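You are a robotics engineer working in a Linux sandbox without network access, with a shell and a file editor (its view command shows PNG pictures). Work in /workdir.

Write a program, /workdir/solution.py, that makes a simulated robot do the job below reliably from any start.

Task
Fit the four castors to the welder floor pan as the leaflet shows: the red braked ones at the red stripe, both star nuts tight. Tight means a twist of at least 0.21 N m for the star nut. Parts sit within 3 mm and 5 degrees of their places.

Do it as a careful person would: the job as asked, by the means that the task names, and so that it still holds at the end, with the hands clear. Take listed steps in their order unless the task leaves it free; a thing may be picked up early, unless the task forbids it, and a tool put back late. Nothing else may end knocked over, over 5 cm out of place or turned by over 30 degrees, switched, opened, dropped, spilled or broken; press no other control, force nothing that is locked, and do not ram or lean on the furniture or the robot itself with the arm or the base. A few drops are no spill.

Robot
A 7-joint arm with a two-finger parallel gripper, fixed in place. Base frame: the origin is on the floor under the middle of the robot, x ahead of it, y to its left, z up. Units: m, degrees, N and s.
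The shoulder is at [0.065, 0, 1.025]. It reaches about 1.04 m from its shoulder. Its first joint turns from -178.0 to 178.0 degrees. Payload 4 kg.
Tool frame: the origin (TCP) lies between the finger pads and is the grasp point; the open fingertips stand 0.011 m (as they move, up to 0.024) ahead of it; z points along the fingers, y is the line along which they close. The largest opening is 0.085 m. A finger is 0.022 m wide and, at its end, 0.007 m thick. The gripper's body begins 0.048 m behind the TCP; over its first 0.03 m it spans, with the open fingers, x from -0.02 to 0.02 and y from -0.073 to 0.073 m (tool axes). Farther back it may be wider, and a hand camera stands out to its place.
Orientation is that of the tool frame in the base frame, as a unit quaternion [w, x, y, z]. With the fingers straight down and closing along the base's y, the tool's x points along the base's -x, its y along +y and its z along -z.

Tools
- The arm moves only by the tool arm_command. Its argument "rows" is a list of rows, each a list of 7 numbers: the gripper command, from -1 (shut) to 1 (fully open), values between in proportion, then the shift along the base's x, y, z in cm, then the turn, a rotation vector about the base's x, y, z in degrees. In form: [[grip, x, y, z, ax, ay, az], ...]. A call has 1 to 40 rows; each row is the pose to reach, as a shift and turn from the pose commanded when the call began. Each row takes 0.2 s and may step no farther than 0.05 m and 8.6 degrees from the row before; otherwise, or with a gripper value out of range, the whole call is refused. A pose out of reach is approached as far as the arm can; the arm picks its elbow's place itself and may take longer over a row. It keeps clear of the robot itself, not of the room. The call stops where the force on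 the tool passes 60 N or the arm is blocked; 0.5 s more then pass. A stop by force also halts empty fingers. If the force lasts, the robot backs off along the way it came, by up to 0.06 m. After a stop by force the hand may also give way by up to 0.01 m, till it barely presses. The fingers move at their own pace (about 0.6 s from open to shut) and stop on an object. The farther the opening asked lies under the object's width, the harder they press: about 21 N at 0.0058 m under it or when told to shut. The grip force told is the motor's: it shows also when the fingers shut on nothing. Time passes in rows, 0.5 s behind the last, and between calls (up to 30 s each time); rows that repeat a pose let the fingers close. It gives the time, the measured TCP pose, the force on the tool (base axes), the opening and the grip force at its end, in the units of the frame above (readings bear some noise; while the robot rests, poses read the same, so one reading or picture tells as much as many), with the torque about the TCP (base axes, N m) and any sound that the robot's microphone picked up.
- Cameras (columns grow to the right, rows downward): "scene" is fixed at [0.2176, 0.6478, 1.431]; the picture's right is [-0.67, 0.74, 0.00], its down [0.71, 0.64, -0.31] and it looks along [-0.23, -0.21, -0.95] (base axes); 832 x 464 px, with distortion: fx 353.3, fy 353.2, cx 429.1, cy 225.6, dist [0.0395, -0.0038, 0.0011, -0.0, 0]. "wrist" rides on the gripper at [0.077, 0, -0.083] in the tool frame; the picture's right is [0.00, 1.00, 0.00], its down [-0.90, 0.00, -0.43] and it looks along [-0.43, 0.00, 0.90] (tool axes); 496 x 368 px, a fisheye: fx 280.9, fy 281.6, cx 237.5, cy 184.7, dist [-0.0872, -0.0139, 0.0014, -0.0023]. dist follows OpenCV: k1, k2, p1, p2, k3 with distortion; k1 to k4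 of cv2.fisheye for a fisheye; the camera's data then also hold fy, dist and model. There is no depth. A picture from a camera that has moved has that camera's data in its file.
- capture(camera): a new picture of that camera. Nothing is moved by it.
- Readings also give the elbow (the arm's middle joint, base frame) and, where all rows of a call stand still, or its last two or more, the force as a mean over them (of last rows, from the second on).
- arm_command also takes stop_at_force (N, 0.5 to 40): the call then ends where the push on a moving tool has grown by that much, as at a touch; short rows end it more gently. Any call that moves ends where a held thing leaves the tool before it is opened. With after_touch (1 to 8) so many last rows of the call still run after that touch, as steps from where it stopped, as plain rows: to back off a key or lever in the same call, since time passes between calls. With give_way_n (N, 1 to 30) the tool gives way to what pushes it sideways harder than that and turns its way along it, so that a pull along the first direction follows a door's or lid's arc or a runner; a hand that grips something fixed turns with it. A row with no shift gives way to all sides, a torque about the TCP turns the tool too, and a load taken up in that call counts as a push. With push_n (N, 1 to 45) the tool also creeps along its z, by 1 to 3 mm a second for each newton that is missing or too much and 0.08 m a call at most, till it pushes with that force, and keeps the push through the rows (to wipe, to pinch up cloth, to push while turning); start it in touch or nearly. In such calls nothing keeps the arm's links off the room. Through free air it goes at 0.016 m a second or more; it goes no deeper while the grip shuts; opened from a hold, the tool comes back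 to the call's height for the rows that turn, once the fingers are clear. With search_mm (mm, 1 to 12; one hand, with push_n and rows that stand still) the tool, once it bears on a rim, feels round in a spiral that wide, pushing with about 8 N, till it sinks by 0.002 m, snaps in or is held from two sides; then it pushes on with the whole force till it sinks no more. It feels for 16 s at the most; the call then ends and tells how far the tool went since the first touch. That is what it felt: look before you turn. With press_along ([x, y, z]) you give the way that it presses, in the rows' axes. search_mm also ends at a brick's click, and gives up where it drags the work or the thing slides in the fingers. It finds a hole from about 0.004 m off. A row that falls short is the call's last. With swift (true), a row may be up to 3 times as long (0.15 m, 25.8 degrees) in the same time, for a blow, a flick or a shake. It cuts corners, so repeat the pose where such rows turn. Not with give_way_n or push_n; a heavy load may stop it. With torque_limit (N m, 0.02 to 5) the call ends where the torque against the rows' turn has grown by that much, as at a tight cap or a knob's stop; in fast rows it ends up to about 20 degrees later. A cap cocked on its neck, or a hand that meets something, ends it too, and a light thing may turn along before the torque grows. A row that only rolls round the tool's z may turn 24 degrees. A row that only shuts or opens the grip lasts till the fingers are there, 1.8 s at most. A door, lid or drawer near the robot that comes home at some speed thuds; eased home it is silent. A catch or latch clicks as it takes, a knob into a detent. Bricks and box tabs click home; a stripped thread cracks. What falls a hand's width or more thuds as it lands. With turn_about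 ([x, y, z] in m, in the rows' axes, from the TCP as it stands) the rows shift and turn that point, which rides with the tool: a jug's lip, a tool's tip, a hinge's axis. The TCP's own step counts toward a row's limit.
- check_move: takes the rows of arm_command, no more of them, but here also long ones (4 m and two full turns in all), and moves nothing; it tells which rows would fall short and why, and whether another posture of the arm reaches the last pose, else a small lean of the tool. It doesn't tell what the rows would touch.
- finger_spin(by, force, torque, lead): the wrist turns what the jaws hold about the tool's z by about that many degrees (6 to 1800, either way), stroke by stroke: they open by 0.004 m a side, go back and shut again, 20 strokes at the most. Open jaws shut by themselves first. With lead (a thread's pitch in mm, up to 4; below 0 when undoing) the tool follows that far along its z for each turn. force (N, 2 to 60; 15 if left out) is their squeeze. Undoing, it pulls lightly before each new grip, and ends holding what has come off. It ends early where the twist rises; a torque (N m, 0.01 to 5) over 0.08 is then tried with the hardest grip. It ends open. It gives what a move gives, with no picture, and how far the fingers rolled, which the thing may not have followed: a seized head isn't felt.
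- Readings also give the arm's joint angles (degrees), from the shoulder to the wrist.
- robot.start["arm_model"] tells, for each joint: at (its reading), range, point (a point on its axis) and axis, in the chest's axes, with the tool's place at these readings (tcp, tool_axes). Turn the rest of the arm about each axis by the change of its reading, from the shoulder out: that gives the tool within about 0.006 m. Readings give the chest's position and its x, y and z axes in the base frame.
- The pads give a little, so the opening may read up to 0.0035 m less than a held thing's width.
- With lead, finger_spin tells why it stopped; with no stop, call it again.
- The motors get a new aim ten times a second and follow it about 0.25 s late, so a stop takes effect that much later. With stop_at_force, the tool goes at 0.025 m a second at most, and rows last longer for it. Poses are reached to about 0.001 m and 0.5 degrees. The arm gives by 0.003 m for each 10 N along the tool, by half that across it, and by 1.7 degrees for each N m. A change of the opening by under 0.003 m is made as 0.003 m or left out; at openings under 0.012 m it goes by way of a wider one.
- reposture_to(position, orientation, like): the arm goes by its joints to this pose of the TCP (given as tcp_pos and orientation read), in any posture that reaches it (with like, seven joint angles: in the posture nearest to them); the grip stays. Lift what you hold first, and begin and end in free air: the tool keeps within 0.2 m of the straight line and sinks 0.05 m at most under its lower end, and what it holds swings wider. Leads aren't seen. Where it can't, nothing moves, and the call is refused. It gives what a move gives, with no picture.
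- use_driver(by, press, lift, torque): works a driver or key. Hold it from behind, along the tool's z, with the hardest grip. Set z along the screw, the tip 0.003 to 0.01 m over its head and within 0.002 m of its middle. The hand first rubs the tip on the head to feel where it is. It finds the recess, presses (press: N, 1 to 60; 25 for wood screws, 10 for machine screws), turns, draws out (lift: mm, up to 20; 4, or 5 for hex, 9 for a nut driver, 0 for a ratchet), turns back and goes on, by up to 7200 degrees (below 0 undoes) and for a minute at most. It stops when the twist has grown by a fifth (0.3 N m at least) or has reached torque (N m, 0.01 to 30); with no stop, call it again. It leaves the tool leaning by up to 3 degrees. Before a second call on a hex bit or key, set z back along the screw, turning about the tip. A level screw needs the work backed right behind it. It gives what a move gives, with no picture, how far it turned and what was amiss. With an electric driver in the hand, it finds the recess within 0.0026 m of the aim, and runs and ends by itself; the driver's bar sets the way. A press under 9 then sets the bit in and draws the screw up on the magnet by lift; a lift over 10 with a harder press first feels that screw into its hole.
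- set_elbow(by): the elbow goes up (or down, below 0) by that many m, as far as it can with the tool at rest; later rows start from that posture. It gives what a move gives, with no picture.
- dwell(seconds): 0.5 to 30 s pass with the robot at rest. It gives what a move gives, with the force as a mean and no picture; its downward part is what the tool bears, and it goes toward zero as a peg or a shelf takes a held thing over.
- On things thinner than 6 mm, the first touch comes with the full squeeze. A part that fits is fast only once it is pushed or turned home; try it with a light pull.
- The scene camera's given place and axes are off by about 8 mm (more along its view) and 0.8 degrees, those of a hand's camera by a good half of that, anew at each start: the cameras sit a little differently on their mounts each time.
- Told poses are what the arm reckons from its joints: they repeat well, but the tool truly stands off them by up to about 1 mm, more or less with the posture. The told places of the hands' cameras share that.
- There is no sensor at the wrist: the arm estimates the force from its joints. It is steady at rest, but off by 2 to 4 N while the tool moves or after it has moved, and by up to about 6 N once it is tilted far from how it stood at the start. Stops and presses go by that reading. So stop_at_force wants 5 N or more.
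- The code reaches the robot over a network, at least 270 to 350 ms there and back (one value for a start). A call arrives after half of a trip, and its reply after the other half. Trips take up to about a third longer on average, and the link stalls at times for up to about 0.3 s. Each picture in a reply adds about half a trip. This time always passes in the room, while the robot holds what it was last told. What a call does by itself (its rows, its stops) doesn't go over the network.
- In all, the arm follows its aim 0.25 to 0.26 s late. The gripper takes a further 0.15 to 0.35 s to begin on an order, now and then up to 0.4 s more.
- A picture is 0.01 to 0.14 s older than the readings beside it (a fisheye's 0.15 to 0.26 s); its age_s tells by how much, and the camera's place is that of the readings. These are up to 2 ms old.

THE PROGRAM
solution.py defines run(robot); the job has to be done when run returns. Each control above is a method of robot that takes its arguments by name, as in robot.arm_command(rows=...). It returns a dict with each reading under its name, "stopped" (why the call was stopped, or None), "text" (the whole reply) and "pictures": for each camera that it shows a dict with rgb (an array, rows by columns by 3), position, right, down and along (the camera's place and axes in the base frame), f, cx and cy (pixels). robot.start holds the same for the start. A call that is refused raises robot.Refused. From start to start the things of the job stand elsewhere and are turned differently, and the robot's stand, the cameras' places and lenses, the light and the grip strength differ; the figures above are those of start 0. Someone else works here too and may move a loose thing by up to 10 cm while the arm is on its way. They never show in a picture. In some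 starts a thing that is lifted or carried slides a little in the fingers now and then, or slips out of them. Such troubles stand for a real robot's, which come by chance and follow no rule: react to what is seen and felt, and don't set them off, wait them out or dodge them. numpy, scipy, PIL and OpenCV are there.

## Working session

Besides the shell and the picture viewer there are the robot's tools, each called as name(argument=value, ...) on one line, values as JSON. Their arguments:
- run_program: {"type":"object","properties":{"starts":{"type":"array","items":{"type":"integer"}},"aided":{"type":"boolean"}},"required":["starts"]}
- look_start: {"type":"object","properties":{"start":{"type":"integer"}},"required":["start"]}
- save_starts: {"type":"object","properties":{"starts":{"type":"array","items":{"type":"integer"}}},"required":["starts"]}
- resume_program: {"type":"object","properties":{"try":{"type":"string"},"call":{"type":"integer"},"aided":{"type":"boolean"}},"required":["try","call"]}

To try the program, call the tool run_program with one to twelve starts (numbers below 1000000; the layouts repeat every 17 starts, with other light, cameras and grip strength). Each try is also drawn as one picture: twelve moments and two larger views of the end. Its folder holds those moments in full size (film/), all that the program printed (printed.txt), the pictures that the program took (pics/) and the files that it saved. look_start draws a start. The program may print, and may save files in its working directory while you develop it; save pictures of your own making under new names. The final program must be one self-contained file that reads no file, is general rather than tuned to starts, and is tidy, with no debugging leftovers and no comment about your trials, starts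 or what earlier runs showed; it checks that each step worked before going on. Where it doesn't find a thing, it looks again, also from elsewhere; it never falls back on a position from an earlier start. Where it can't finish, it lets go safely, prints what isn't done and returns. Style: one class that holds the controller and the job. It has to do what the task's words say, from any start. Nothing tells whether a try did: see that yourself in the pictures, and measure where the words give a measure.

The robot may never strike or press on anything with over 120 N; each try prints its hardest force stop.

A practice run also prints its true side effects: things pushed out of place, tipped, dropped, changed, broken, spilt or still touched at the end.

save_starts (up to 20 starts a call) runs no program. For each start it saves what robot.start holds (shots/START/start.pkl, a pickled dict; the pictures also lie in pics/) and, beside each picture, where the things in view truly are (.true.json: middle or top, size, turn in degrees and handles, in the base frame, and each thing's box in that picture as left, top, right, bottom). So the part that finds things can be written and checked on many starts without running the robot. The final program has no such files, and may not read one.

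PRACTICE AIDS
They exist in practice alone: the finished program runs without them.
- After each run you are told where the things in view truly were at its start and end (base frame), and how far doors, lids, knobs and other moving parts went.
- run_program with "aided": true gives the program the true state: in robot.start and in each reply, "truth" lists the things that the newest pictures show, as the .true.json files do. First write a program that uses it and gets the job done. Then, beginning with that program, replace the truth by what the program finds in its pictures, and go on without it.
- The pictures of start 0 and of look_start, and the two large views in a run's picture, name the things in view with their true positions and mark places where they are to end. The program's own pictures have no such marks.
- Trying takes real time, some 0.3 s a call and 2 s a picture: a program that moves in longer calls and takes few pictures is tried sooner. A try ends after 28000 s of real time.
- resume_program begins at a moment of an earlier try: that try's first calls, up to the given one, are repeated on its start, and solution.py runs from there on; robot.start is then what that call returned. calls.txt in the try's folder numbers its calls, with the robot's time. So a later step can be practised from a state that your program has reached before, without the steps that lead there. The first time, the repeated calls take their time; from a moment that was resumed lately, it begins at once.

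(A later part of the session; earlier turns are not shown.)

```bash
cd /workdir; wc -l src/*.py; cat src/c_job.py
```

```text
   671 src/a_head.py
   355 src/b_ctrl.py
   734 src/c_job.py
    72 src/z_dev.py
   120 src/z_exp.py
   123 src/z_exp2.py
    31 src/z_exp3.py
     0 src/z_final.py
    69 src/z_test.py
  2175 total
    def find_pan(self):
        """Looks for the pan with the scene camera and, failing that, with both cameras from elsewhere."""
        views = [self.overview()]
        best, grid = self.spot_pan(views), bench_grid(self.bench)
        middle = grid[(mosaic(views, "green", grid) > 0.6) & (distances(SHOULDER) < 0.75)].mean(0)
        for aside in (0, -0.2, 0.2):
            if rating(best) < 0.68:
                lookout = aimed(middle + aside * direction(azimuth(middle) + 90), 0.38, 0, 25)
                best = max(best, self.spot_pan([self.look_from(lookout), self.overview()]), key=rating)
        if rating(best) < 0.55:
            raise RuntimeError("the pan was not found")
        self.pan = best[1]

    def survey(self):
        """Finds the pan, calibrates the camera on it, and maps the bench round it."""
        self.find_pan()
        middle = self.pan[:3, 3]
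        views = [self.look_from(aimed(middle, distance, twist, lean)) for distance, twist, lean in (
            (0.30, 130, 5), (0.24, 60, 0), (0.38, 0, 25), (0.20, 0, 25), (0.24, -60, 0), (0.30, -130, 5))]
        views += self.side_views(1)
        self.calibrate(views)
        self.outline = bench_plan(bench_colours(views, self.bench)[0], self.bench)
        self.take_stock(self.completed(views))
        self.foreign, self.calibrated = self.clutter, True

    def side_views(self, spread):
        middle = self.pan[:3, 3]
        outward, left = direction(azimuth(middle)), direction(azimuth(middle) + 90)
        return [self.look_from(aimed(middle + a * outward + spread * b * left, 0.33, 0, 25))
                for a, b in ((-0.16, -0.18), (-0.08, 0.2))]

    def completed(self, views):
        """The views, and more of those parts of the bench before and beside the pan that they leave out."""
        grid = bench_grid(self.bench)
        wanted = self.outline.top & (distances(SHOULDER) < radius(self.pan[:3, 3])) & (self.doubt() == 0)
        for _ in range(3):
            detail = np.max([sample(view.clear, project(view, grid)) * sharpness(view, grid) for view in views], 0)
            blind = ndimage.distance_transform_edt(wanted & (detail < LEAST_DETAIL))
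            if blind.max() * CELL > 0.012:
                views = views + [self.look_from(aimed(grid.reshape(-1, 3)[blind.argmax()], 0.3, 0, 15))]
        return views

    def look_round(self, spread):
        """Looks at the pan and the bench afresh, beginning with the place where the hand is."""
        here = at_height(self.tool, self.bench)[:3, 3]
        self.move(drawn_in(at_height(self.tool, max(self.tool[2, 3], self.bench + 0.2))), pace=0.02)
        rests = [rest.pose[:3, 3] for rest in self.lying("washer rest") if self.free_seats("washer")]
        views = [self.look_from(aimed(spot, 0.3, 0, 20)) for spot in [here] + rests]
        for twist, lean in ((60, 5), (-60, 5), (0, 25)):
            views.append(self.look_from(aimed(self.pan[:3, 3], 0.33, twist, lean)))
        if not self.track_pan(views[-1]):
            self.pan = recognise(views[-3:], MODELS["pan"], self.pan, 0.13)[1]
            if not (self.track_pan(views[-1]) or self.track_pan(views[-2])):
                raise RuntimeError("the pan was lost from sight")
        return self.completed(views + self.side_views(spread))

    def take_stock(self, views):
        """Finds the parts that stand as they should, and the heights of all else on the bench."""
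        _, bare = bench_colours(views, self.bench)
        earlier = [part for part in self.loose if not (part.askew or at_cells(bare, part.pose[:3, 3]))]
        self.loose = []
        for name in CASTORS + ("clamp bar", "washer rest", "star nut", "washer"):
            if name == "washer":
                self.find_washers(views)
            else:
                self.search(name, views, bare)
            gap = 0.012 if name == "washer" else 0.03
            for part in earlier:                # what these views do not show is taken to lie where it lay
                if part.name == name and self.missing(name) and self.is_new(part.pose, gap):
                    self.loose.append(part)
        grid, known = bench_grid(self.bench), self.known()
        seen = np.max([sample(without(view, known).clear, project(view, grid)) for view in views], 0) > 0.9
        self.clutter = np.where(seen, ~bare, self.clutter) & self.outline.top
        self.map_clutter()

    def map_clutter(self):
        """What is not a known part counts as an obstacle: the more of the bench it hides, the taller."""
        self.clutter = ndimage.binary_opening(self.clutter & (grown(relief(self.known()), 0.025) == 0))
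        behind, rise = self.clutter, 0
        for step in range(30):
            behind = behind & ndimage.shift(self.clutter, step * self.outline.across[1::-1], order=0)
            rise = rise + 2 * CELL * behind
        heights = self.clutter * (self.bench + np.maximum(rise, 0.035))
        self.strange = np.where(self.outline.ends, 2.0, heights).astype(np.float32)

    def lying(self, name):
        return [part for part in self.loose if part.name == name]

    def missing(self, name):
        """How many parts of a kind are not accounted for."""
        parts = self.loose + self.fitted + [self.held] * bool(self.held)
        return (1 if name == "washer rest" else 2) - sum(part.name == name for part in parts)

    def known(self, *but):
        """The solids of the pan and of the parts on and round it."""
        loose = [part for part in self.loose if not any(part is other for other in but)]
        return (solids(MODELS["pan"], self.pan) + self.on_pan(*but)
                + [s for part in loose for s in solids(MODELS[part.name], part.pose)])

    def on_pan(self, *but):
        fitted = [part for part in self.fitted if not any(part is other for other in but)]
        return [s for part in fitted for s in solids(MODELS[part.name], self.pan @ part.seat)]

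    def forget(self, part):
        self.loose = [other for other in self.loose if other is not part]

    def missed(self, what, pose):
        """How often a part of this name, or a grip of this width, was tried here in vain."""
        return sum(tried == what and apart(pose, other) < 0.02 for tried, other in self.misses)

    def is_new(self, pose, gap=0.02):
        taken = [part.pose for part in self.loose] + [self.pan @ part.seat for part in self.fitted]
        return all(apart(pose, other) > gap for other in taken)

    def doubt(self):
        """A bench map that grows with the distance beyond the ring in which the parts are laid out."""
        return np.maximum(distances(self.pan[:3, 3]) - 0.36, 0)

    def search(self, name, views, bare):
        """Adds parts of this kind that stand upright on the bench to the loose ones."""
        model, missing, doubt, found = MODELS[name], self.missing(name), self.doubt(), []
        if not missing:
            return
        resized = ndimage.binary_erosion if name in CASTORS else ndimage.binary_dilation
        inland = resized(self.outline.top, iterations=2)
        inland &= grown(bare.astype(np.uint8), model.blob + 0.5 * model.height) > 0
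        for guess in candidates(views, model, self.bench, inland & (relief(self.known()) == 0), 18, 2 * doubt):
            sure = [pose for score, pose in found if score > 0.62]
            if len(sure) >= missing:
                break
            if any(apart(guess, pose) < 0.4 * model.blob + 0.6 * model.height for pose in sure):
                continue
            seeing = best_views(views, guess[:3, 3] + model.heart[2] * UP, 3)
            score, pose = recognise(seeing, model, guess, 0.03 if name in CASTORS else 0.016)
            score -= 0.8 * at_cells(doubt, pose[:3, 3]) + 0.25 * at_cells(self.foreign, pose[:3, 3])
            alone = self.is_new(pose) and all(apart(pose, other) > 0.02 for _, other in found)
            likely = score > (0.5 if name in CASTORS else 0.42) and not self.missed(name, pose)
            if likely and alone and at_cells(inland, pose[:3, 3]):
                found.append((score, pose))
        self.loose += [new_part(name, pose) for _, pose in sorted(found, key=rating, reverse=True)[:missing]]

    def free_posts(self):
        """The places on the washers' rest that are free."""
        posts = [rest.pose @ frame((side * REST_SPAN, 0, REST_TOP))
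                 for rest in self.lying("washer rest") for side in (-1, 1)]
        return [post[:3, 3] for post in posts if self.is_new(post)]

    def find_washers(self, views):
        """Looks on their rest and, for any that are not there, on the pan, on the bars and on the bench."""
        fields = [(rest.pose[:3, 3] + REST_TOP * UP, 0.09, REST_TOP) for rest in self.lying("washer rest")]
        fields += [(self.pan[:3, 3] + (PAN_TOP + room) * UP, 0.17, room) for room in (0, PLATE + BAR)]
        for middle, span, room in fields + [(self.pan[:3, 3], 0.42, 0)]:
            if not self.missing("washer"):
                break
            found = [self.pan @ part.seat for part in self.fitted if part.name == "washer"]
            found = [solids(MODELS["washer"], pose)[0] for pose in found + [part.pose for part in self.lying("washer")]]
            for score, pose in rings([without(view, found) for view in views], middle, span):
                likely = score > 0.58 and abs(self.room_under(pose) - room) < 0.002 and self.missed("washer", pose) < 3
                if likely and self.is_new(pose, 0.012) and self.missing("washer"):
                    self.loose.append(new_part("washer", pose))

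    def past_parts(self, view, name, level=0.5):
        """The view with the known parts bleached, and without the pan's stripe if that could pass for this one."""
        pan = solids(MODELS["pan"], self.pan)
        return without(bleached(view, self.known()[len(pan):], level), pan[1:2] * (MODELS[name].key == "red"))

    def hunt(self, name, views):
        """Takes a close look at the likeliest places for a part that may have fallen anyhow."""
        floor = np.maximum(relief(solids(MODELS["pan"], self.pan)[:1]), self.bench)
        doubt = 2 * self.doubt() + 0.3 * self.foreign + distances(self.last_held)
        views = [self.past_parts(view, name, 0) for view in views]
        guesses = candidates(views, MODELS[name], floor, self.outline.top, 20, doubt)
        found = []
        while guesses and len(found) < 3 and all(part.score < 0.55 for part in found):
            guess = guesses[0]
            guesses = [other for other in guesses if apart(other, guess) > 0.03]
            if self.missed(name, guess) < 4:
                found.append(self.inspect(name, guess[:3, 3]))
                if found[-1].score < 0.55:
                    self.misses += [(name, guess)] * 2
        self.admit(found)

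    def admit(self, found):
        """Adds the best of the inspected parts to the loose ones, if it is credible."""
        self.loose += sorted((part for part in found if part.score > 0.33), key=lambda part: -part.score)[:1]
        self.map_clutter()

    def inspect(self, name, spot):
        """Looks from three sides at a part that may lie anyhow near a spot on the bench or the pan."""
        model, heart = MODELS[name], spot + 0.7 * MODELS[name].heart[2] * UP
        views = [self.past_parts(self.look_from(self.cruising(aimed(heart, 0.22, twist, lean))), name)
                 for twist, lean in ((70, 0), (-70, 0), (0, 20))]
        score, pose = recognise(views, model, frame(np.r_[spot[:2], self.bench]), 0.03)
        if score < 0.6 or self.room_under(pose) < -0.002 or self.missed(name, pose) > 1:
            under = np.maximum(at_cells(relief(self.known()), level_grid(spot, 0, 1, 0.02)), self.bench)
            score, pose = identify(views, model, heart, np.unique(under.round(3))[:2])
        askew = tilt_of(pose) > 6 or foot_of(model, pose) > self.bench + 0.005 or self.missed(name, pose) > 1
        pose = pose if askew else frame(np.r_[pose[:2, 3], self.bench], yaw_of(pose))
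        body = solids(model, pose)
        coloured = [np.average(view.maps[model.key] * view.clear, weights=cover(view, body) + 1e-9) for view in views]
        score *= ramp(np.mean(coloured), 0.03, 0.12) * at_cells(self.outline.top, heart_of(model, pose))
        return new_part(name, pose, askew=askew, score=score - 0.25 * at_cells(self.foreign, heart_of(model, pose)))

    def locate(self, view, name, near):
        """Measures a part at a known height near a pose. Gives its pose and how far a castor's fork is swivelled."""
        model = MODELS[name]
        if name == "washer":
            score, rough = (rings([view], near[:3, 3], 0.01) + [(0, near)])[0]
            rough = frame(rough[:3, 3], yaw_of(near))
        else:
            guesses = turns_of(near, np.arange(-12, 13, 3) if model.period else [0])
            score, rough = match([view], model, guesses, 0.01, 0.001)
        pose, share, _ = fit_level(view, model, rough, 2, 3)
        if score < 0.3 or share < 0.3 or score + share < 0.9:
            raise RuntimeError(f"the {name} is not where it was")
        return frame(pose[:3, 3], yaw_of(pose)), wrap(yaw_of(rough) - yaw_of(pose)) * (name in CASTORS)

    def track_pan(self, view):
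        """Measures the pan afresh, past the parts that hide it."""
        model = MODELS["pan"]
        view = without(view, self.on_pan())
        _, rough = match([view], model, turns_of(self.pan, (-2, 0, 2)), 0.012, 0.002)
        fits = [fit([view], model, guess, (3, 3, 1.5, 0.15, 0.15, 1.5)) for guess in (self.pan, rough)]
        pose, share, strength = max(fits, key=lambda entry: entry[2])
        if share < 0.55 or strength < 40:
            return False
        self.pan = frame(pose[:3, 3], yaw_of(pose))
        return True

    def track_hold(self, view):
        """Checks that the part is still held, and follows it if it has slid in the fingers."""
        part = self.held
        model, was = MODELS[part.name], self.tool @ part.hold
        if not self.holding():
            raise RuntimeError(f"the {part.name} left the fingers")
        turn, spans = 2 if model.period else 0.02, (3, 2, 1.5, 1.2)
        slides = np.arange(-0.002, 0.013 + SAG * (part.name in CASTORS), 0.002)
        guesses = [shifted(was, slide * way) for slide in slides for way in (-UP, self.tool[:3, 2])]
        guesses += turns_of(was, (-3, 3, -6, 6, -9, 9, -12, 12) * bool(model.period))
        others = (fit([view], model, guess, (0.4, 0.4, 1, 0.1, 0.1, turn), spans) for guess in guesses)
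        first = fit([view], model, was, (0.8, 0.8, 0.5, 0.1, 0.1, turn), spans)
        part.hold = np.linalg.inv(self.tool) @ bettered(first, others, 0.9)[0]

    def holding(self):
        return self.held is not None and abs(self.opening - self.held.width) < leeway(self.held.name)

    # ------------------------------------------------------------ planning
< truncated lines 259-441 >
... """Measures a part from close by, grips it, sees how it lies in the fingers, and lifts it."""
        self.hover(part.pose @ grip.tool, grip.width)
        self.forget(part)
        self.misses.append((part.name, part.pose))
        pose, swivel = self.locate(self.look(), part.name, part.pose)
        if abs(swivel) < 10:
            self.grasp(part, pose @ grip.tool, grip.width)
        else:                                   # pressed down, the plate stays while the fork is turned in line with it
            self.grasp(part, pose @ frame(yaw=swivel) @ grip.tool, grip.width)
            self.move(shifted(self.tool, -0.0015 * UP))
            self.move(shifted(pose @ grip.tool, -0.0015 * UP), rest=1)
        self.misses.pop()
        pose = fit_level(self.look(), MODELS[part.name], pose, 1.5, 2)[0]
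        self.lift(part, np.linalg.inv(self.tool) @ pose)

    def drag(self, part):
        """Draws a part that there is no room to grip into the open, under the shut fingertips, and looks again."""
        self.misses.append(("drag", part.pose))
        tool, shift = self.plan_dragging(part)
        self.width = 0.0
        self.travel(shifted(tool, HOVER * UP))
        self.forget(part)
        if not self.move(shifted(tool, 0.015 * UP), pace=0.01, rest=1, stop_at_force=10):
            raise RuntimeError(f"the fingers met something on the way to the {part.name}")
        if self.move(shifted(tool, -0.012 * UP), pace=0.001, stop_at_force=5):
            raise RuntimeError(f"the fingers missed the {part.name}")
        self.move(shifted(self.tool, shift), pace=0.002, push_n=6, press_along=[0, 0, -1])
        self.move(shifted(self.tool, HOVER * UP), pace=0.015)
        self.last_held = self.tool[:3, 3]
        self.recover()

    def set_right(self, part):
        """Takes a part that lies askew to a clear spot on the bench and stands it up there."""
        grip, end = self.plan_righting(part)
        if grip is None:
            return self.drag(part)
        self.hover(grip.tool, grip.width)
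        self.forget(part)
        self.misses.append((grip.width, grip.tool))
        self.grasp(part, grip.tool, grip.width)
        self.lift(part, grip.hold)
        self.travel(end)
        self.lower_to(shifted(end, -0.006 * UP))
        spot = np.r_[heart_of(MODELS[part.name], end @ grip.hold)[:2], self.bench]
        self.misses = [(tried, pose) for tried, pose in self.misses
                       if tried != part.name or apart(pose, frame(spot)) > 0.04]
        self.admit([self.inspect(part.name, spot)])

    def carrying_to(self, pose):
        """The tool pose that brings the held part to this pose."""
        tool = pose @ np.linalg.inv(self.held.hold)
        tool = tool_frame(tool[:3, 3], yaw_of(tool), lean_of(tool))
        return shifted(tool, pose[:3, 3] - (tool @ self.held.hold)[:3, 3])

    def height_over(self, pose):
        return (self.tool @ self.held.hold)[2, 3] - pose[2, 3]

    def let_go(self):
        self.jaws(self.opening + PLAY)
        self.send([self.tool])
        self.held = None
        self.move(shifted(self.tool, HOVER * UP), pace=0.015, rest=2)

    def lower_to(self, tool):
        """Goes down until the held part touches, and lets go."""
        self.move(shifted(tool, 0.026 * UP))
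        self.move(tool, pace=0.002, stop_at_force=7)
        self.let_go()

    def lower_here(self):
        self.move(at_height(self.tool, self.bench), pace=0.005, stop_at_force=7)
        self.let_go()

    def set_down(self, pose):
        part = self.held
        self.travel(self.carrying_to(pose))
        self.send([self.tool] * 2)
        self.track_hold(self.look())
        self.lower_to(self.carrying_to(shifted(pose, -0.001 * UP)))
        self.loose.append(new_part(part.name, pose))

    def put_by(self):
        """Sets the held part down where it can be taken afresh: a washer on its rest, all else on the bench."""
        spot = (self.free_posts() * (self.held.name == "washer") + [self.spare_spot(self.tool)])[0]
        self.set_down(frame(spot, yaw_of(facing_out(spot) @ self.held.hold)))

    def line_up(self, seat, entry):
        """Brings the held part to just over its pins or stud, measuring it and the pan on the way."""
        self.travel(self.carrying_to(self.pan @ seat))
        self.send([self.tool] * 2)
        for clearance in (0.008, 0.002):
            view = self.look()
            self.track_hold(view)
            if not self.track_pan(self.past_hand(view)):
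                raise RuntimeError("the pan is not where it was")
            above = self.carrying_to(shifted(self.pan @ seat, (entry + clearance) * UP))
            self.move(at_height(above, self.tool[2, 3]))
            self.move(above, pace=0.01, rest=2)
        self.settle(above)

    def put_on(self, seat):
        """Lowers the held part on to its pins or stud, feeling for them if need be, and lets go once it is down."""
        part = self.held
        entry = PIN if part.name in CASTORS else STUD_TOP - seat[2, 3]
        for _ in range(3):
            self.line_up(seat, entry)
            goal = self.pan @ seat
            overhang = (self.tool @ part.hold)[2, 3] - lowest_tip(self.tool, self.opening)
            end = {"washer": max(0.0, overhang), "star nut": THREAD}.get(part.name, 0.0)
            depth = end - (0.001 if end else 0.008)
            self.move(self.carrying_to(shifted(goal, depth * UP)), pace=0.001, stop_at_force=7)
            if self.holding() and self.height_over(goal) > end + 0.002:
                self.send([self.tool] * 5, push_n=8, search_mm=3, press_along=[0, 0, -1])
            if not self.holding() or self.height_over(goal) < end + 0.003:
                break
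            self.move(shifted(self.tool, 0.012 * UP), pace=0.005)
        else:
            raise RuntimeError(f"the {part.name} does not go on")
        self.let_go()
        if not self.confirm(self.look(), part.name, seat):
            raise RuntimeError(f"the {part.name} does not sit in its place")

    def confirm(self, view, name, seat):
        """Counts a part as fitted if the view shows it at the seat."""
        part = new_part(name, seat=seat)
        self.fitted.append(part)
        if self.sits(view, part, THREAD * (name == "star nut")):
            return True
        self.fitted.pop()
        return False

    def sits(self, view, part, raised=0.0):
        self.track_pan(view)
        model, expected = MODELS[part.name], shifted(self.pan @ part.seat, raised * UP)
        pose, share, _ = fit_level(view, model, expected, 2, 3)
        score, _ = match([view], model, [pose], 0, 0.001)
        turned = abs(wrap(yaw_of(pose) - yaw_of(expected)))
        return score > 0.15 and share > 0.35 and apart(pose, expected) < 0.002 and turned < 3

    # ------------------------------------------------------------ tightening

    def round_nut(self, nut, grip, heading):
        return frame(nut.pose[:3, 3], heading) @ grip

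    def plan_strokes(self, nut):
        """The least leaning grip with which a stroke is in reach and in the clear, and the stroke's first heading."""
        stack = [part for part in self.fitted if apart(part.seat, nut.seat) < 0.01]
        obstacles = self.obstacles(*stack)
        points = np.vstack([hand_points(WIDTHS["star nut"] + extra) for extra in (0, NUT_PLAY)])
        headings = azimuth(nut.pose[:3, 3]) - 180 + np.arange(120, -121, -TURN_STEP)
        ways = []
        for grip in map(turning_grip, range(0, 41, 5)):
            tools = [self.round_nut(nut, grip, heading) for heading in headings]
            costs = [self.awkwardness(tool, points, obstacles, 0.02) for tool in tools]
            worst = ndimage.maximum_filter1d(costs, round(SWEEP / TURN_STEP) + 1, mode="constant", cval=np.inf)
            worst += lean_of(grip) / 15 + np.abs(headings - headings.mean()) / 300
            ways.append((worst.min(), grip, headings[worst.argmin()] + SWEEP / 2))
        cost, grip, first = min(ways, key=rating)
        if cost > MOST_COST:
            raise RuntimeError("there is no room to turn the star nut")
        return grip, first

    def twist_felt(self, nut):
        """The torque on the hand about the nut's axis."""
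        arm = self.tool[:3, 3] - nut.pose[:3, 3]
        return (self.reply["ft_torque"] + np.cross(arm, self.reply["ft_force"]))[2]

    def stroke(self, nut, grip, first, last, press):
        """Swings back, grips the nut as hard as the hand can, turns it and lets go. Gives the torque at the end."""
        def arc(start, end, sink):
            steps = np.linspace(0, 1, int(abs(end - start) / TURN_STEP) + 2)[1:]
            return [shifted(self.round_nut(nut, grip, start + k * (end - start)), sink(k) * UP) for k in steps]
        lead = PITCH * (first - last) / 360 + press
        back = arc(first + wrap(yaw_of(self.tool) - first), first, lambda k: k * lead)
        back += back[-1:]
        forth = back[-1:] * 2 + arc(first, last, lambda k: (1 - k) * lead)
        self.send(back + forth, [self.width] * len(back) + [0.0] * len(forth))
        if self.reply["stopped"] or abs(self.opening - WIDTHS["star nut"]) > 0.004:
            raise RuntimeError(f"the star nut could not be turned ({self.reply['stopped']})")
        borne = self.twist_felt(nut)
        self.jaws(self.width)
        return borne - self.twist_felt(nut)

    def tighten(self, nut):
        """Runs the nut down and goes on until it has repeatedly borne more than the torque asked."""
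        nut.pose = self.pan @ nut.seat          # kept through the strokes, as the fingers draw the pan to it
        grip, first = self.plan_strokes(nut)
        self.width = WIDTHS["star nut"] + NUT_PLAY
        self.travel(self.round_nut(nut, grip, first))
        self.move(shifted(self.round_nut(nut, grip, first), 0.035 * UP), pace=0.02)
        if not self.move(self.round_nut(nut, grip, first), pace=0.005, stop_at_force=10):
            raise RuntimeError("the fingers met something on the way to the star nut")
        sweep = SWEEP
        while not bears(nut.felt):
            count = len(nut.felt)
            if count >= MOST_STROKES:
                raise RuntimeError("the star nut does not get tight")
            if count % 6 == 5:
                self.raise_elbow()
                if not self.track_pan(self.look()) or apart(self.pan @ nut.seat, nut.pose) > 0.01:
                    raise RuntimeError("the pan is not where it was")
            nut.felt.append(self.stroke(nut, grip, first, first - sweep, 0.001 * (count < 4)))
            if count > RUN_DOWN and nut.felt[-1] < TIGHT:       # the pads hold best on some parts of the lobes
                sweep = sweep - 5 if sweep > 25 else SWEEP
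        self.move(shifted(self.tool, HOVER * UP), pace=0.015, rest=2)
        nut.tight = self.sits(self.look(), nut)
        if not nut.tight:
            nut.felt = [0.0] * len(nut.felt)
            raise RuntimeError("the star nut is stiff but not down")

    # ------------------------------------------------------------ the job

    def fit_one(self, name):
        """Takes the handiest part of a kind to its seat, or to a spot from where it gets there."""
        if not self.lying(name):
            raise RuntimeError(f"no {name} was found")
        way = min(map(self.plan_fitting, self.lying(name)), key=lambda way: way.cost)
        if way.grip is None and name in CASTORS:
            raise RuntimeError(f"no {name} can be reached")
        if way.grip is None or self.may_lean(way.part):
            return self.drag(way.part)
        self.pick(way.part, way.grip)
        if way.seat is None:
            self.set_down(way.goal)
        else:
            self.put_on(way.seat)

    def next_kind(self):
        return next((name for name in ORDER if self.free_seats(name)), None)

    def slack_nuts(self):
        return [part for part in self.fitted if part.name == "star nut" and not part.tight]

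    def left_to_do(self):
        return ([f"fit a {name}" for name in ORDER for _ in self.free_seats(name)]
                + ["tighten a star nut"] * len(self.slack_nuts() + self.free_seats("star nut")))

    def free_hand(self):
        """Opens the fingers unless they hold a loose part well; one that they have only just caught is lowered."""
        if self.held and not self.holding():
            self.send([self.tool] * 3)
            if self.opening > 0.01 and not self.holding():
                self.lower_here()
        if not self.holding():
            self.held = None
            self.jaws(max(self.opening, WIDTHS["washer"]) + PLAY / 2)

    def recover(self):
        """After a setback: frees the hand, and finds out how things stand."""
        self.free_hand()
        views = self.look_round(1 + 0.4 * (self.setbacks % 3 == 2))
        self.take_stock(views)
        if self.held:
            self.put_by()
        name = self.next_kind()
        for seat in self.free_seats(name) if name else []:
            if self.missing(name) and apart(self.pan @ seat, frame(self.last_held)) < 0.04:
                self.confirm(self.look_from(self.cruising(aimed((self.pan @ seat)[:3, 3], 0.17, 0, 15))), name, seat)
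        if name and name != "washer" and self.missing(name):
            self.hunt(name, views)

    def next_step(self):
        """The step that is due, or None if there is nothing more that can be done."""
        fallen = [part for part in self.loose if part.askew]
        nuts = [nut for nut in self.slack_nuts() if len(nut.felt) < MOST_STROKES]
        if not self.calibrated:
            return self.survey
        if self.astray:
            return self.recover
        if fallen:
            return lambda: self.set_right(fallen[0])
        if nuts:
            return lambda: self.tighten(nuts[0])
        return (lambda: self.fit_one(self.next_kind())) if self.next_kind() else None

    def attempt(self, step):
        try:
            step()
            self.astray = False
        except Exception as problem:            # whatever goes wrong, the hand must not be left holding a part
            print(f"Setback after {self.reply['time_s']:.0f} s: {problem}")
            self.setbacks, self.astray = self.setbacks + 1, True

    def withdraw(self):
        """Sets down whatever is still held, right where it is, and lifts the hand clear."""
        self.free_hand()
        if self.held:
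            self.lower_here()
        self.move(drawn_in(shifted(self.tool, 0.08 * UP)))

    def work(self):
        for _ in range(MOST_STEPS):
            step = self.next_step()
            if step is None or self.setbacks >= MOST_SETBACKS:
                break
            self.attempt(step)
        if self.holding():
            self.attempt(self.put_by)
        self.attempt(self.withdraw)
        left = self.left_to_do()
        print("Not done: " + ", ".join(left) if left else "Done: all four castors are fitted and both nuts are tight.")


def run(robot):
    CastorFitter(robot).work()
```

```bash
cd /workdir; sed -n 255,445p src/c_job.py
```

```text
        cores = cv2.erode(heights, cv2.getStructuringElement(cv2.MORPH_CROSS, (3, 3)))
        margins = ((0, 20), (0.005, 3), (0.01, 1.2), (0.02, 0.4))
        return [(cores, 2 * MOST_COST)] + [(grown(heights, by), price) for by, price in margins]

    def awkwardness(self, tool, points, obstacles, hover=HOVER):
        """The cost of working at a pose: none in easy reach and free air, infinite out of reach."""
        reach, twist = stretch(shifted(tool, hover * UP)), abs(twist_of(tool))
        if reach > WRIST_RANGE[1] or stretch(tool) < WRIST_RANGE[0] or twist > 160 or bend_of(tool) < LEAST_BEND:
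            return np.inf
        points = place(tool, points)
        high = points[:, 2] - self.bench
        if high.min() < -0.001 or high[np.linalg.norm(points - tool[:3, 3], axis=1) > 0.07].min() < 0.02:
            return np.inf
        prices = (price for heights, price in obstacles if (points[:, 2] < at_cells(heights, points)).any())
        return 3 * ramp(twist, 50, 160) ** 2 + ramp(reach, 0.69, WRIST_RANGE[1]) + next(prices, 0)

    def room_under(self, pose):
        """How far the bench or the pan lies under a part."""
        x, y, z = place(np.linalg.inv(self.pan), pose[:3, 3])
        return z - PAN_TOP if abs(x) < 0.13 and abs(y) < 0.1 else pose[2, 3] - self.bench

    def plan(self, part, start, goals, steady=True):
        """The cheapest way to take a part from the start to one of the goals.

        A washer on its rest is taken across the narrow post that bears it."""
        best, shapes, room = SimpleNamespace(cost=MOST_COST, grip=None, part=part), {}, self.room_under(start)
        rests = self.lying("washer rest") if part.name == "washer" and room > WASHER else []
        obstacles = self.obstacles(part, *rests)
        for grip in grips(part.name, room):
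            grip.cost += sum((wrap(yaw_of(start @ grip.tool) - yaw_of(rest.pose) - 90, 180) / 9) ** 4 for rest in rests)
            if grip.cost >= best.cost or (steady and not grip.steady):
                continue
            if grip.width not in shapes:
                shapes[grip.width] = np.vstack([hand_points(grip.width), hand_points(grip.width + PLAY)])
            points = shapes[grip.width]
            cost = grip.cost + self.awkwardness(start @ grip.tool, points, obstacles)
            for goal in goals if cost < best.cost else []:
                total = cost + self.awkwardness(shifted(goal @ grip.tool, 0.007 * UP), points, obstacles)
                if total < best.cost:
                    best = SimpleNamespace(cost=total, grip=grip, goal=goal, part=part)
        return best

    def free_seats(self, name):
        taken = [part.seat for part in self.fitted if part.name == name]
        return [seat for seat in seats(name) if all(apart(seat, other) > 0.01 for other in taken)]

    def spare_spot(self, near, *but):
        """A roomy place on the bench, in easy reach."""
        room = ndimage.distance_transform_edt(self.outline.top & (self.heights(*but) == 0)) * CELL
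        worth = np.minimum(room, 0.09) - 0.5 * np.maximum(np.abs(distances(SHOULDER) - 0.52) - 0.08, 0)
        return bench_grid(self.bench).reshape(-1, 3)[np.argmax(worth - 0.02 * distances(near[:3, 3]))]

    def plan_fitting(self, part):
        """Straight to a free seat if the arm can do so at ease, else by way of a spot on the bench or the rest."""
        goals = [self.pan @ pose for seat in self.free_seats(part.name) for pose in alike(part.name, seat)]
        best = self.plan(part, part.pose, goals)
        best.seat = np.linalg.inv(self.pan) @ best.goal if best.grip else None
        if best.cost > 7:
            spots = self.free_posts() if part.name == "washer" else [self.spare_spot(part.pose, part)]
            for spot, yaw in itertools.product(spots, range(0, 360, 30)):
                first = self.plan(part, part.pose, [frame(spot, yaw)], steady=False)
                if first.cost + 2 < best.cost:
                    first.cost += 2 + self.plan(part, frame(spot, yaw), goals).cost
                    first.seat = None
                    best = min(best, first, key=lambda way: way.cost)
        return best

    def plan_righting(self, part):
        """The cheapest grip on a part that lies askew, and the tool pose at which it is to be set down."""
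        model, obstacles, ways = MODELS[part.name], self.obstacles(part), []
        spot, heart = self.spare_spot(part.pose, part), heart_of(model, part.pose)
        floor = max(foot_of(model, part.pose), heart[2] - self.room_under(frame(heart)))
        for grip in righting_grips(part.name, part.pose, floor):
            points = hand_points(grip.width + PLAY)
            cost = grip.cost + self.awkwardness(grip.tool, points, obstacles) + 4 * self.missed(grip.width, grip.tool)
            for twist in grip.twists if cost < MOST_COST else []:
                end = tool_frame(spot, azimuth(spot) - 180 + twist, grip.end)
                end = shifted(end, spot - np.r_[heart_of(model, end @ grip.hold)[:2], foot_of(model, end @ grip.hold)])
                ways.append((cost + self.awkwardness(shifted(end, 0.003 * UP), points, obstacles), grip, end))
        return min(ways + [(MOST_COST, None, None)], key=rating)[1:]

    def may_lean(self, part):
        """Whether this is a dropped washer that lies against something, and is worth dragging away."""
        room = self.room_under(part.pose)
        beside = at_cells(grown(relief(self.known(part)), 0.015), part.pose[:3, 3]) - part.pose[2, 3] + room
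        return part.name == "washer" and room < 0.01 and beside > 0.001 and self.missed("drag", part.pose) < 2

    def plan_dragging(self, part):
        """The pose in which the shut fingertips bear on a part, and the shift that takes it into the open."""
        model, points, obstacles = MODELS[part.name], hand_points(0.0), self.obstacles(part)
        heart, body = heart_of(model, part.pose), np.vstack(solids(model, part.pose))
        floor, size = heart[2] - self.room_under(frame(heart)), np.linalg.norm(body - heart, axis=1).max()
        room = ndimage.distance_transform_edt(self.outline.top & (self.heights(part) < floor + 0.001)) * CELL
        shifts = np.vstack([np.outer(np.arange(0.025, 0.1, 0.01), direction(angle)) for angle in range(0, 360, 15)])
        rooms = at_cells(room, heart + np.multiply.outer(np.linspace(0, 1, 9), shifts))
        worth = np.minimum(rooms[-1], size + 0.03) + 0.1 * rooms[-1] + 4 * np.minimum(rooms.min(0), size)
        worth -= 0.3 * np.linalg.norm(shifts, axis=1) + np.maximum(np.abs(radius((heart + shifts).T) - 0.57) - 0.09, 0)
        shift, ways = shifts[worth.argmax()], [(MOST_COST, None)]
        crown = np.r_[heart[:2], at_cells(grown(relief(solids(model, part.pose)), CELL), heart)]
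        ahead = 0.003 * (-self.missed("drag", part.pose) % 3)       # each attempt bears on another spot
        for heading, lean in itertools.product(range(0, 360, 15), range(-40, 41, 10)):
            tips = tool_frame(crown + ahead * shift / np.linalg.norm(shift), heading, lean)
            tool = tips @ frame((0.011 * np.sign(lean), 0, -fingertip(0.0)))
            costs = [self.awkwardness(shifted(tool, share * shift), points, obstacles) for share in (0, 0.5, 1)]
            ways.append((max(costs) + abs(lean) / 10, tool))
        _, tool = min(ways, key=rating)
        if tool is None:
            raise RuntimeError(f"the {part.name} cannot be reached")
        return tool, shift

    # ------------------------------------------------------------ handling

    def hand_and_load(self):
        load = solids(MODELS[self.held.name], self.held.hold) if self.held else []
        return np.vstack([hand_points(self.opening)] + load)

    def cruising(self, tool):
        """The pose raised until the hand and what it holds pass over all the parts."""
        lowest = place(tool, self.hand_and_load())[:, 2].min()
        return drawn_in(shifted(tool, max(0, self.bench + CRUISE - lowest) * UP), WRIST_RANGE[1])

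    def skimming(self, poses):
        """The path, led no higher than is needed to clear what stands under it."""
        heights = grown(self.heights(), 0.025)
        heights = np.minimum(heights + CLEARANCE, self.bench + CRUISE) + SAG * (self.held.name in CASTORS)
        heights = np.maximum(heights, self.bench + 0.03)
        poses, body, now = [self.tool] + poses, self.hand_and_load(), self.tool[2, 3]
        needs = [pose[2, 3] + (at_cells(heights, place(pose, body)) - place(pose, body)[:, 2]).max() for pose in poses]
        gaps = np.abs(np.subtract.outer(range(len(poses)), range(len(poses))))
        levels = np.maximum((needs - 0.015 * np.maximum(gaps - 1, 0)).max(1), now - 0.015 * gaps[0])
        rise = np.linspace(now, levels[0], int(np.ceil((levels[0] - now) / 0.02)) + 1)[1:]
        return [at_height(self.tool, z) for z in rise] + list(map(at_height, poses[1:], levels[1:]))

    def travel(self, target):
        """Goes to above the target; long turns are made in the middle of the reach, with little lean."""
        self.unflip()
        stops, loaded = [self.tool, target], self.held is not None
        if abs(twist_of(target) - twist_of(self.tool)) > 50:
            stops[1:1] = [swung(pose, self.hub(pose[2, 3]), 15) for pose in stops]
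        for stop in map(self.cruising, stops[loaded:]):
            if not self.move(stop, pace=0.03, skim=loaded):
                raise RuntimeError(f"the arm did not get through ({self.reply['stopped']})")
            self.raise_elbow()

    def hover(self, target, width):
        self.width = width + PLAY
        self.travel(shifted(target, HOVER * UP))
        self.move(shifted(target, HOVER * UP), rest=2)

    def grasp(self, part, target, width):
        """Goes down round the part and shuts the fingers; for a washer that lies flat they slide on the ground."""
        self.move(shifted(target, 0.04 * UP))
        if part.name == "washer" and self.room_under(part.pose) < WASHER:
            self.jaws(width + 0.005)
            self.move(shifted(target, 0.006 * UP), pace=0.01, rest=1, stop_at_force=10)
            self.move(shifted(target, -0.006 * UP), pace=0.001, stop_at_force=5)
            self.send([self.tool] * 4, push_n=6, press_along=[0, 0, -1])
            self.width = 0.0
            self.send([self.tool] * 5, push_n=6, press_along=[0, 0, -1])
        else:
            if self.move(target, pace=0.005, rest=1, stop_at_force=10):
                self.settle(target)
            elif not part.askew or self.tool[2, 3] > target[2, 3] + 0.005:
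                raise RuntimeError(f"the fingers met something on the way to the {part.name}")
            self.jaws(0.0)
            self.send([self.tool] * 2)
        if abs(self.opening - width) > (0.011 if part.askew else leeway(part.name)):
            raise RuntimeError(f"the fingers missed the {part.name}")

    def lift(self, part, hold):
        self.held, part.hold, part.width = part, hold, self.opening
        if not self.move(shifted(self.tool, 0.03 * UP), pace=0.01):
            raise RuntimeError(f"the {part.name} could not be lifted ({self.reply['stopped']})")

    def pick(self, part, grip):
        """Measures a part from close by, grips it, sees how it lies in the fingers, and lifts it."""
        self.hover(part.pose @ grip.tool, grip.width)
        self.forget(part)
        self.misses.append((part.name, part.pose))
        pose, swivel = self.locate(self.look(), part.name, part.pose)
        if abs(swivel) < 10:
            self.grasp(part, pose @ grip.tool, grip.width)
        else:                                   # pressed down, the plate stays while the fork is turned in line with it
            self.grasp(part, pose @ frame(yaw=swivel) @ grip.tool, grip.width)
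            self.move(shifted(self.tool, -0.0015 * UP))
            self.move(shifted(pose @ grip.tool, -0.0015 * UP), rest=1)
        self.misses.pop()
        pose = fit_level(self.look(), MODELS[part.name], pose, 1.5, 2)[0]
        self.lift(part, np.linalg.inv(self.tool) @ pose)

    def drag(self, part):
```

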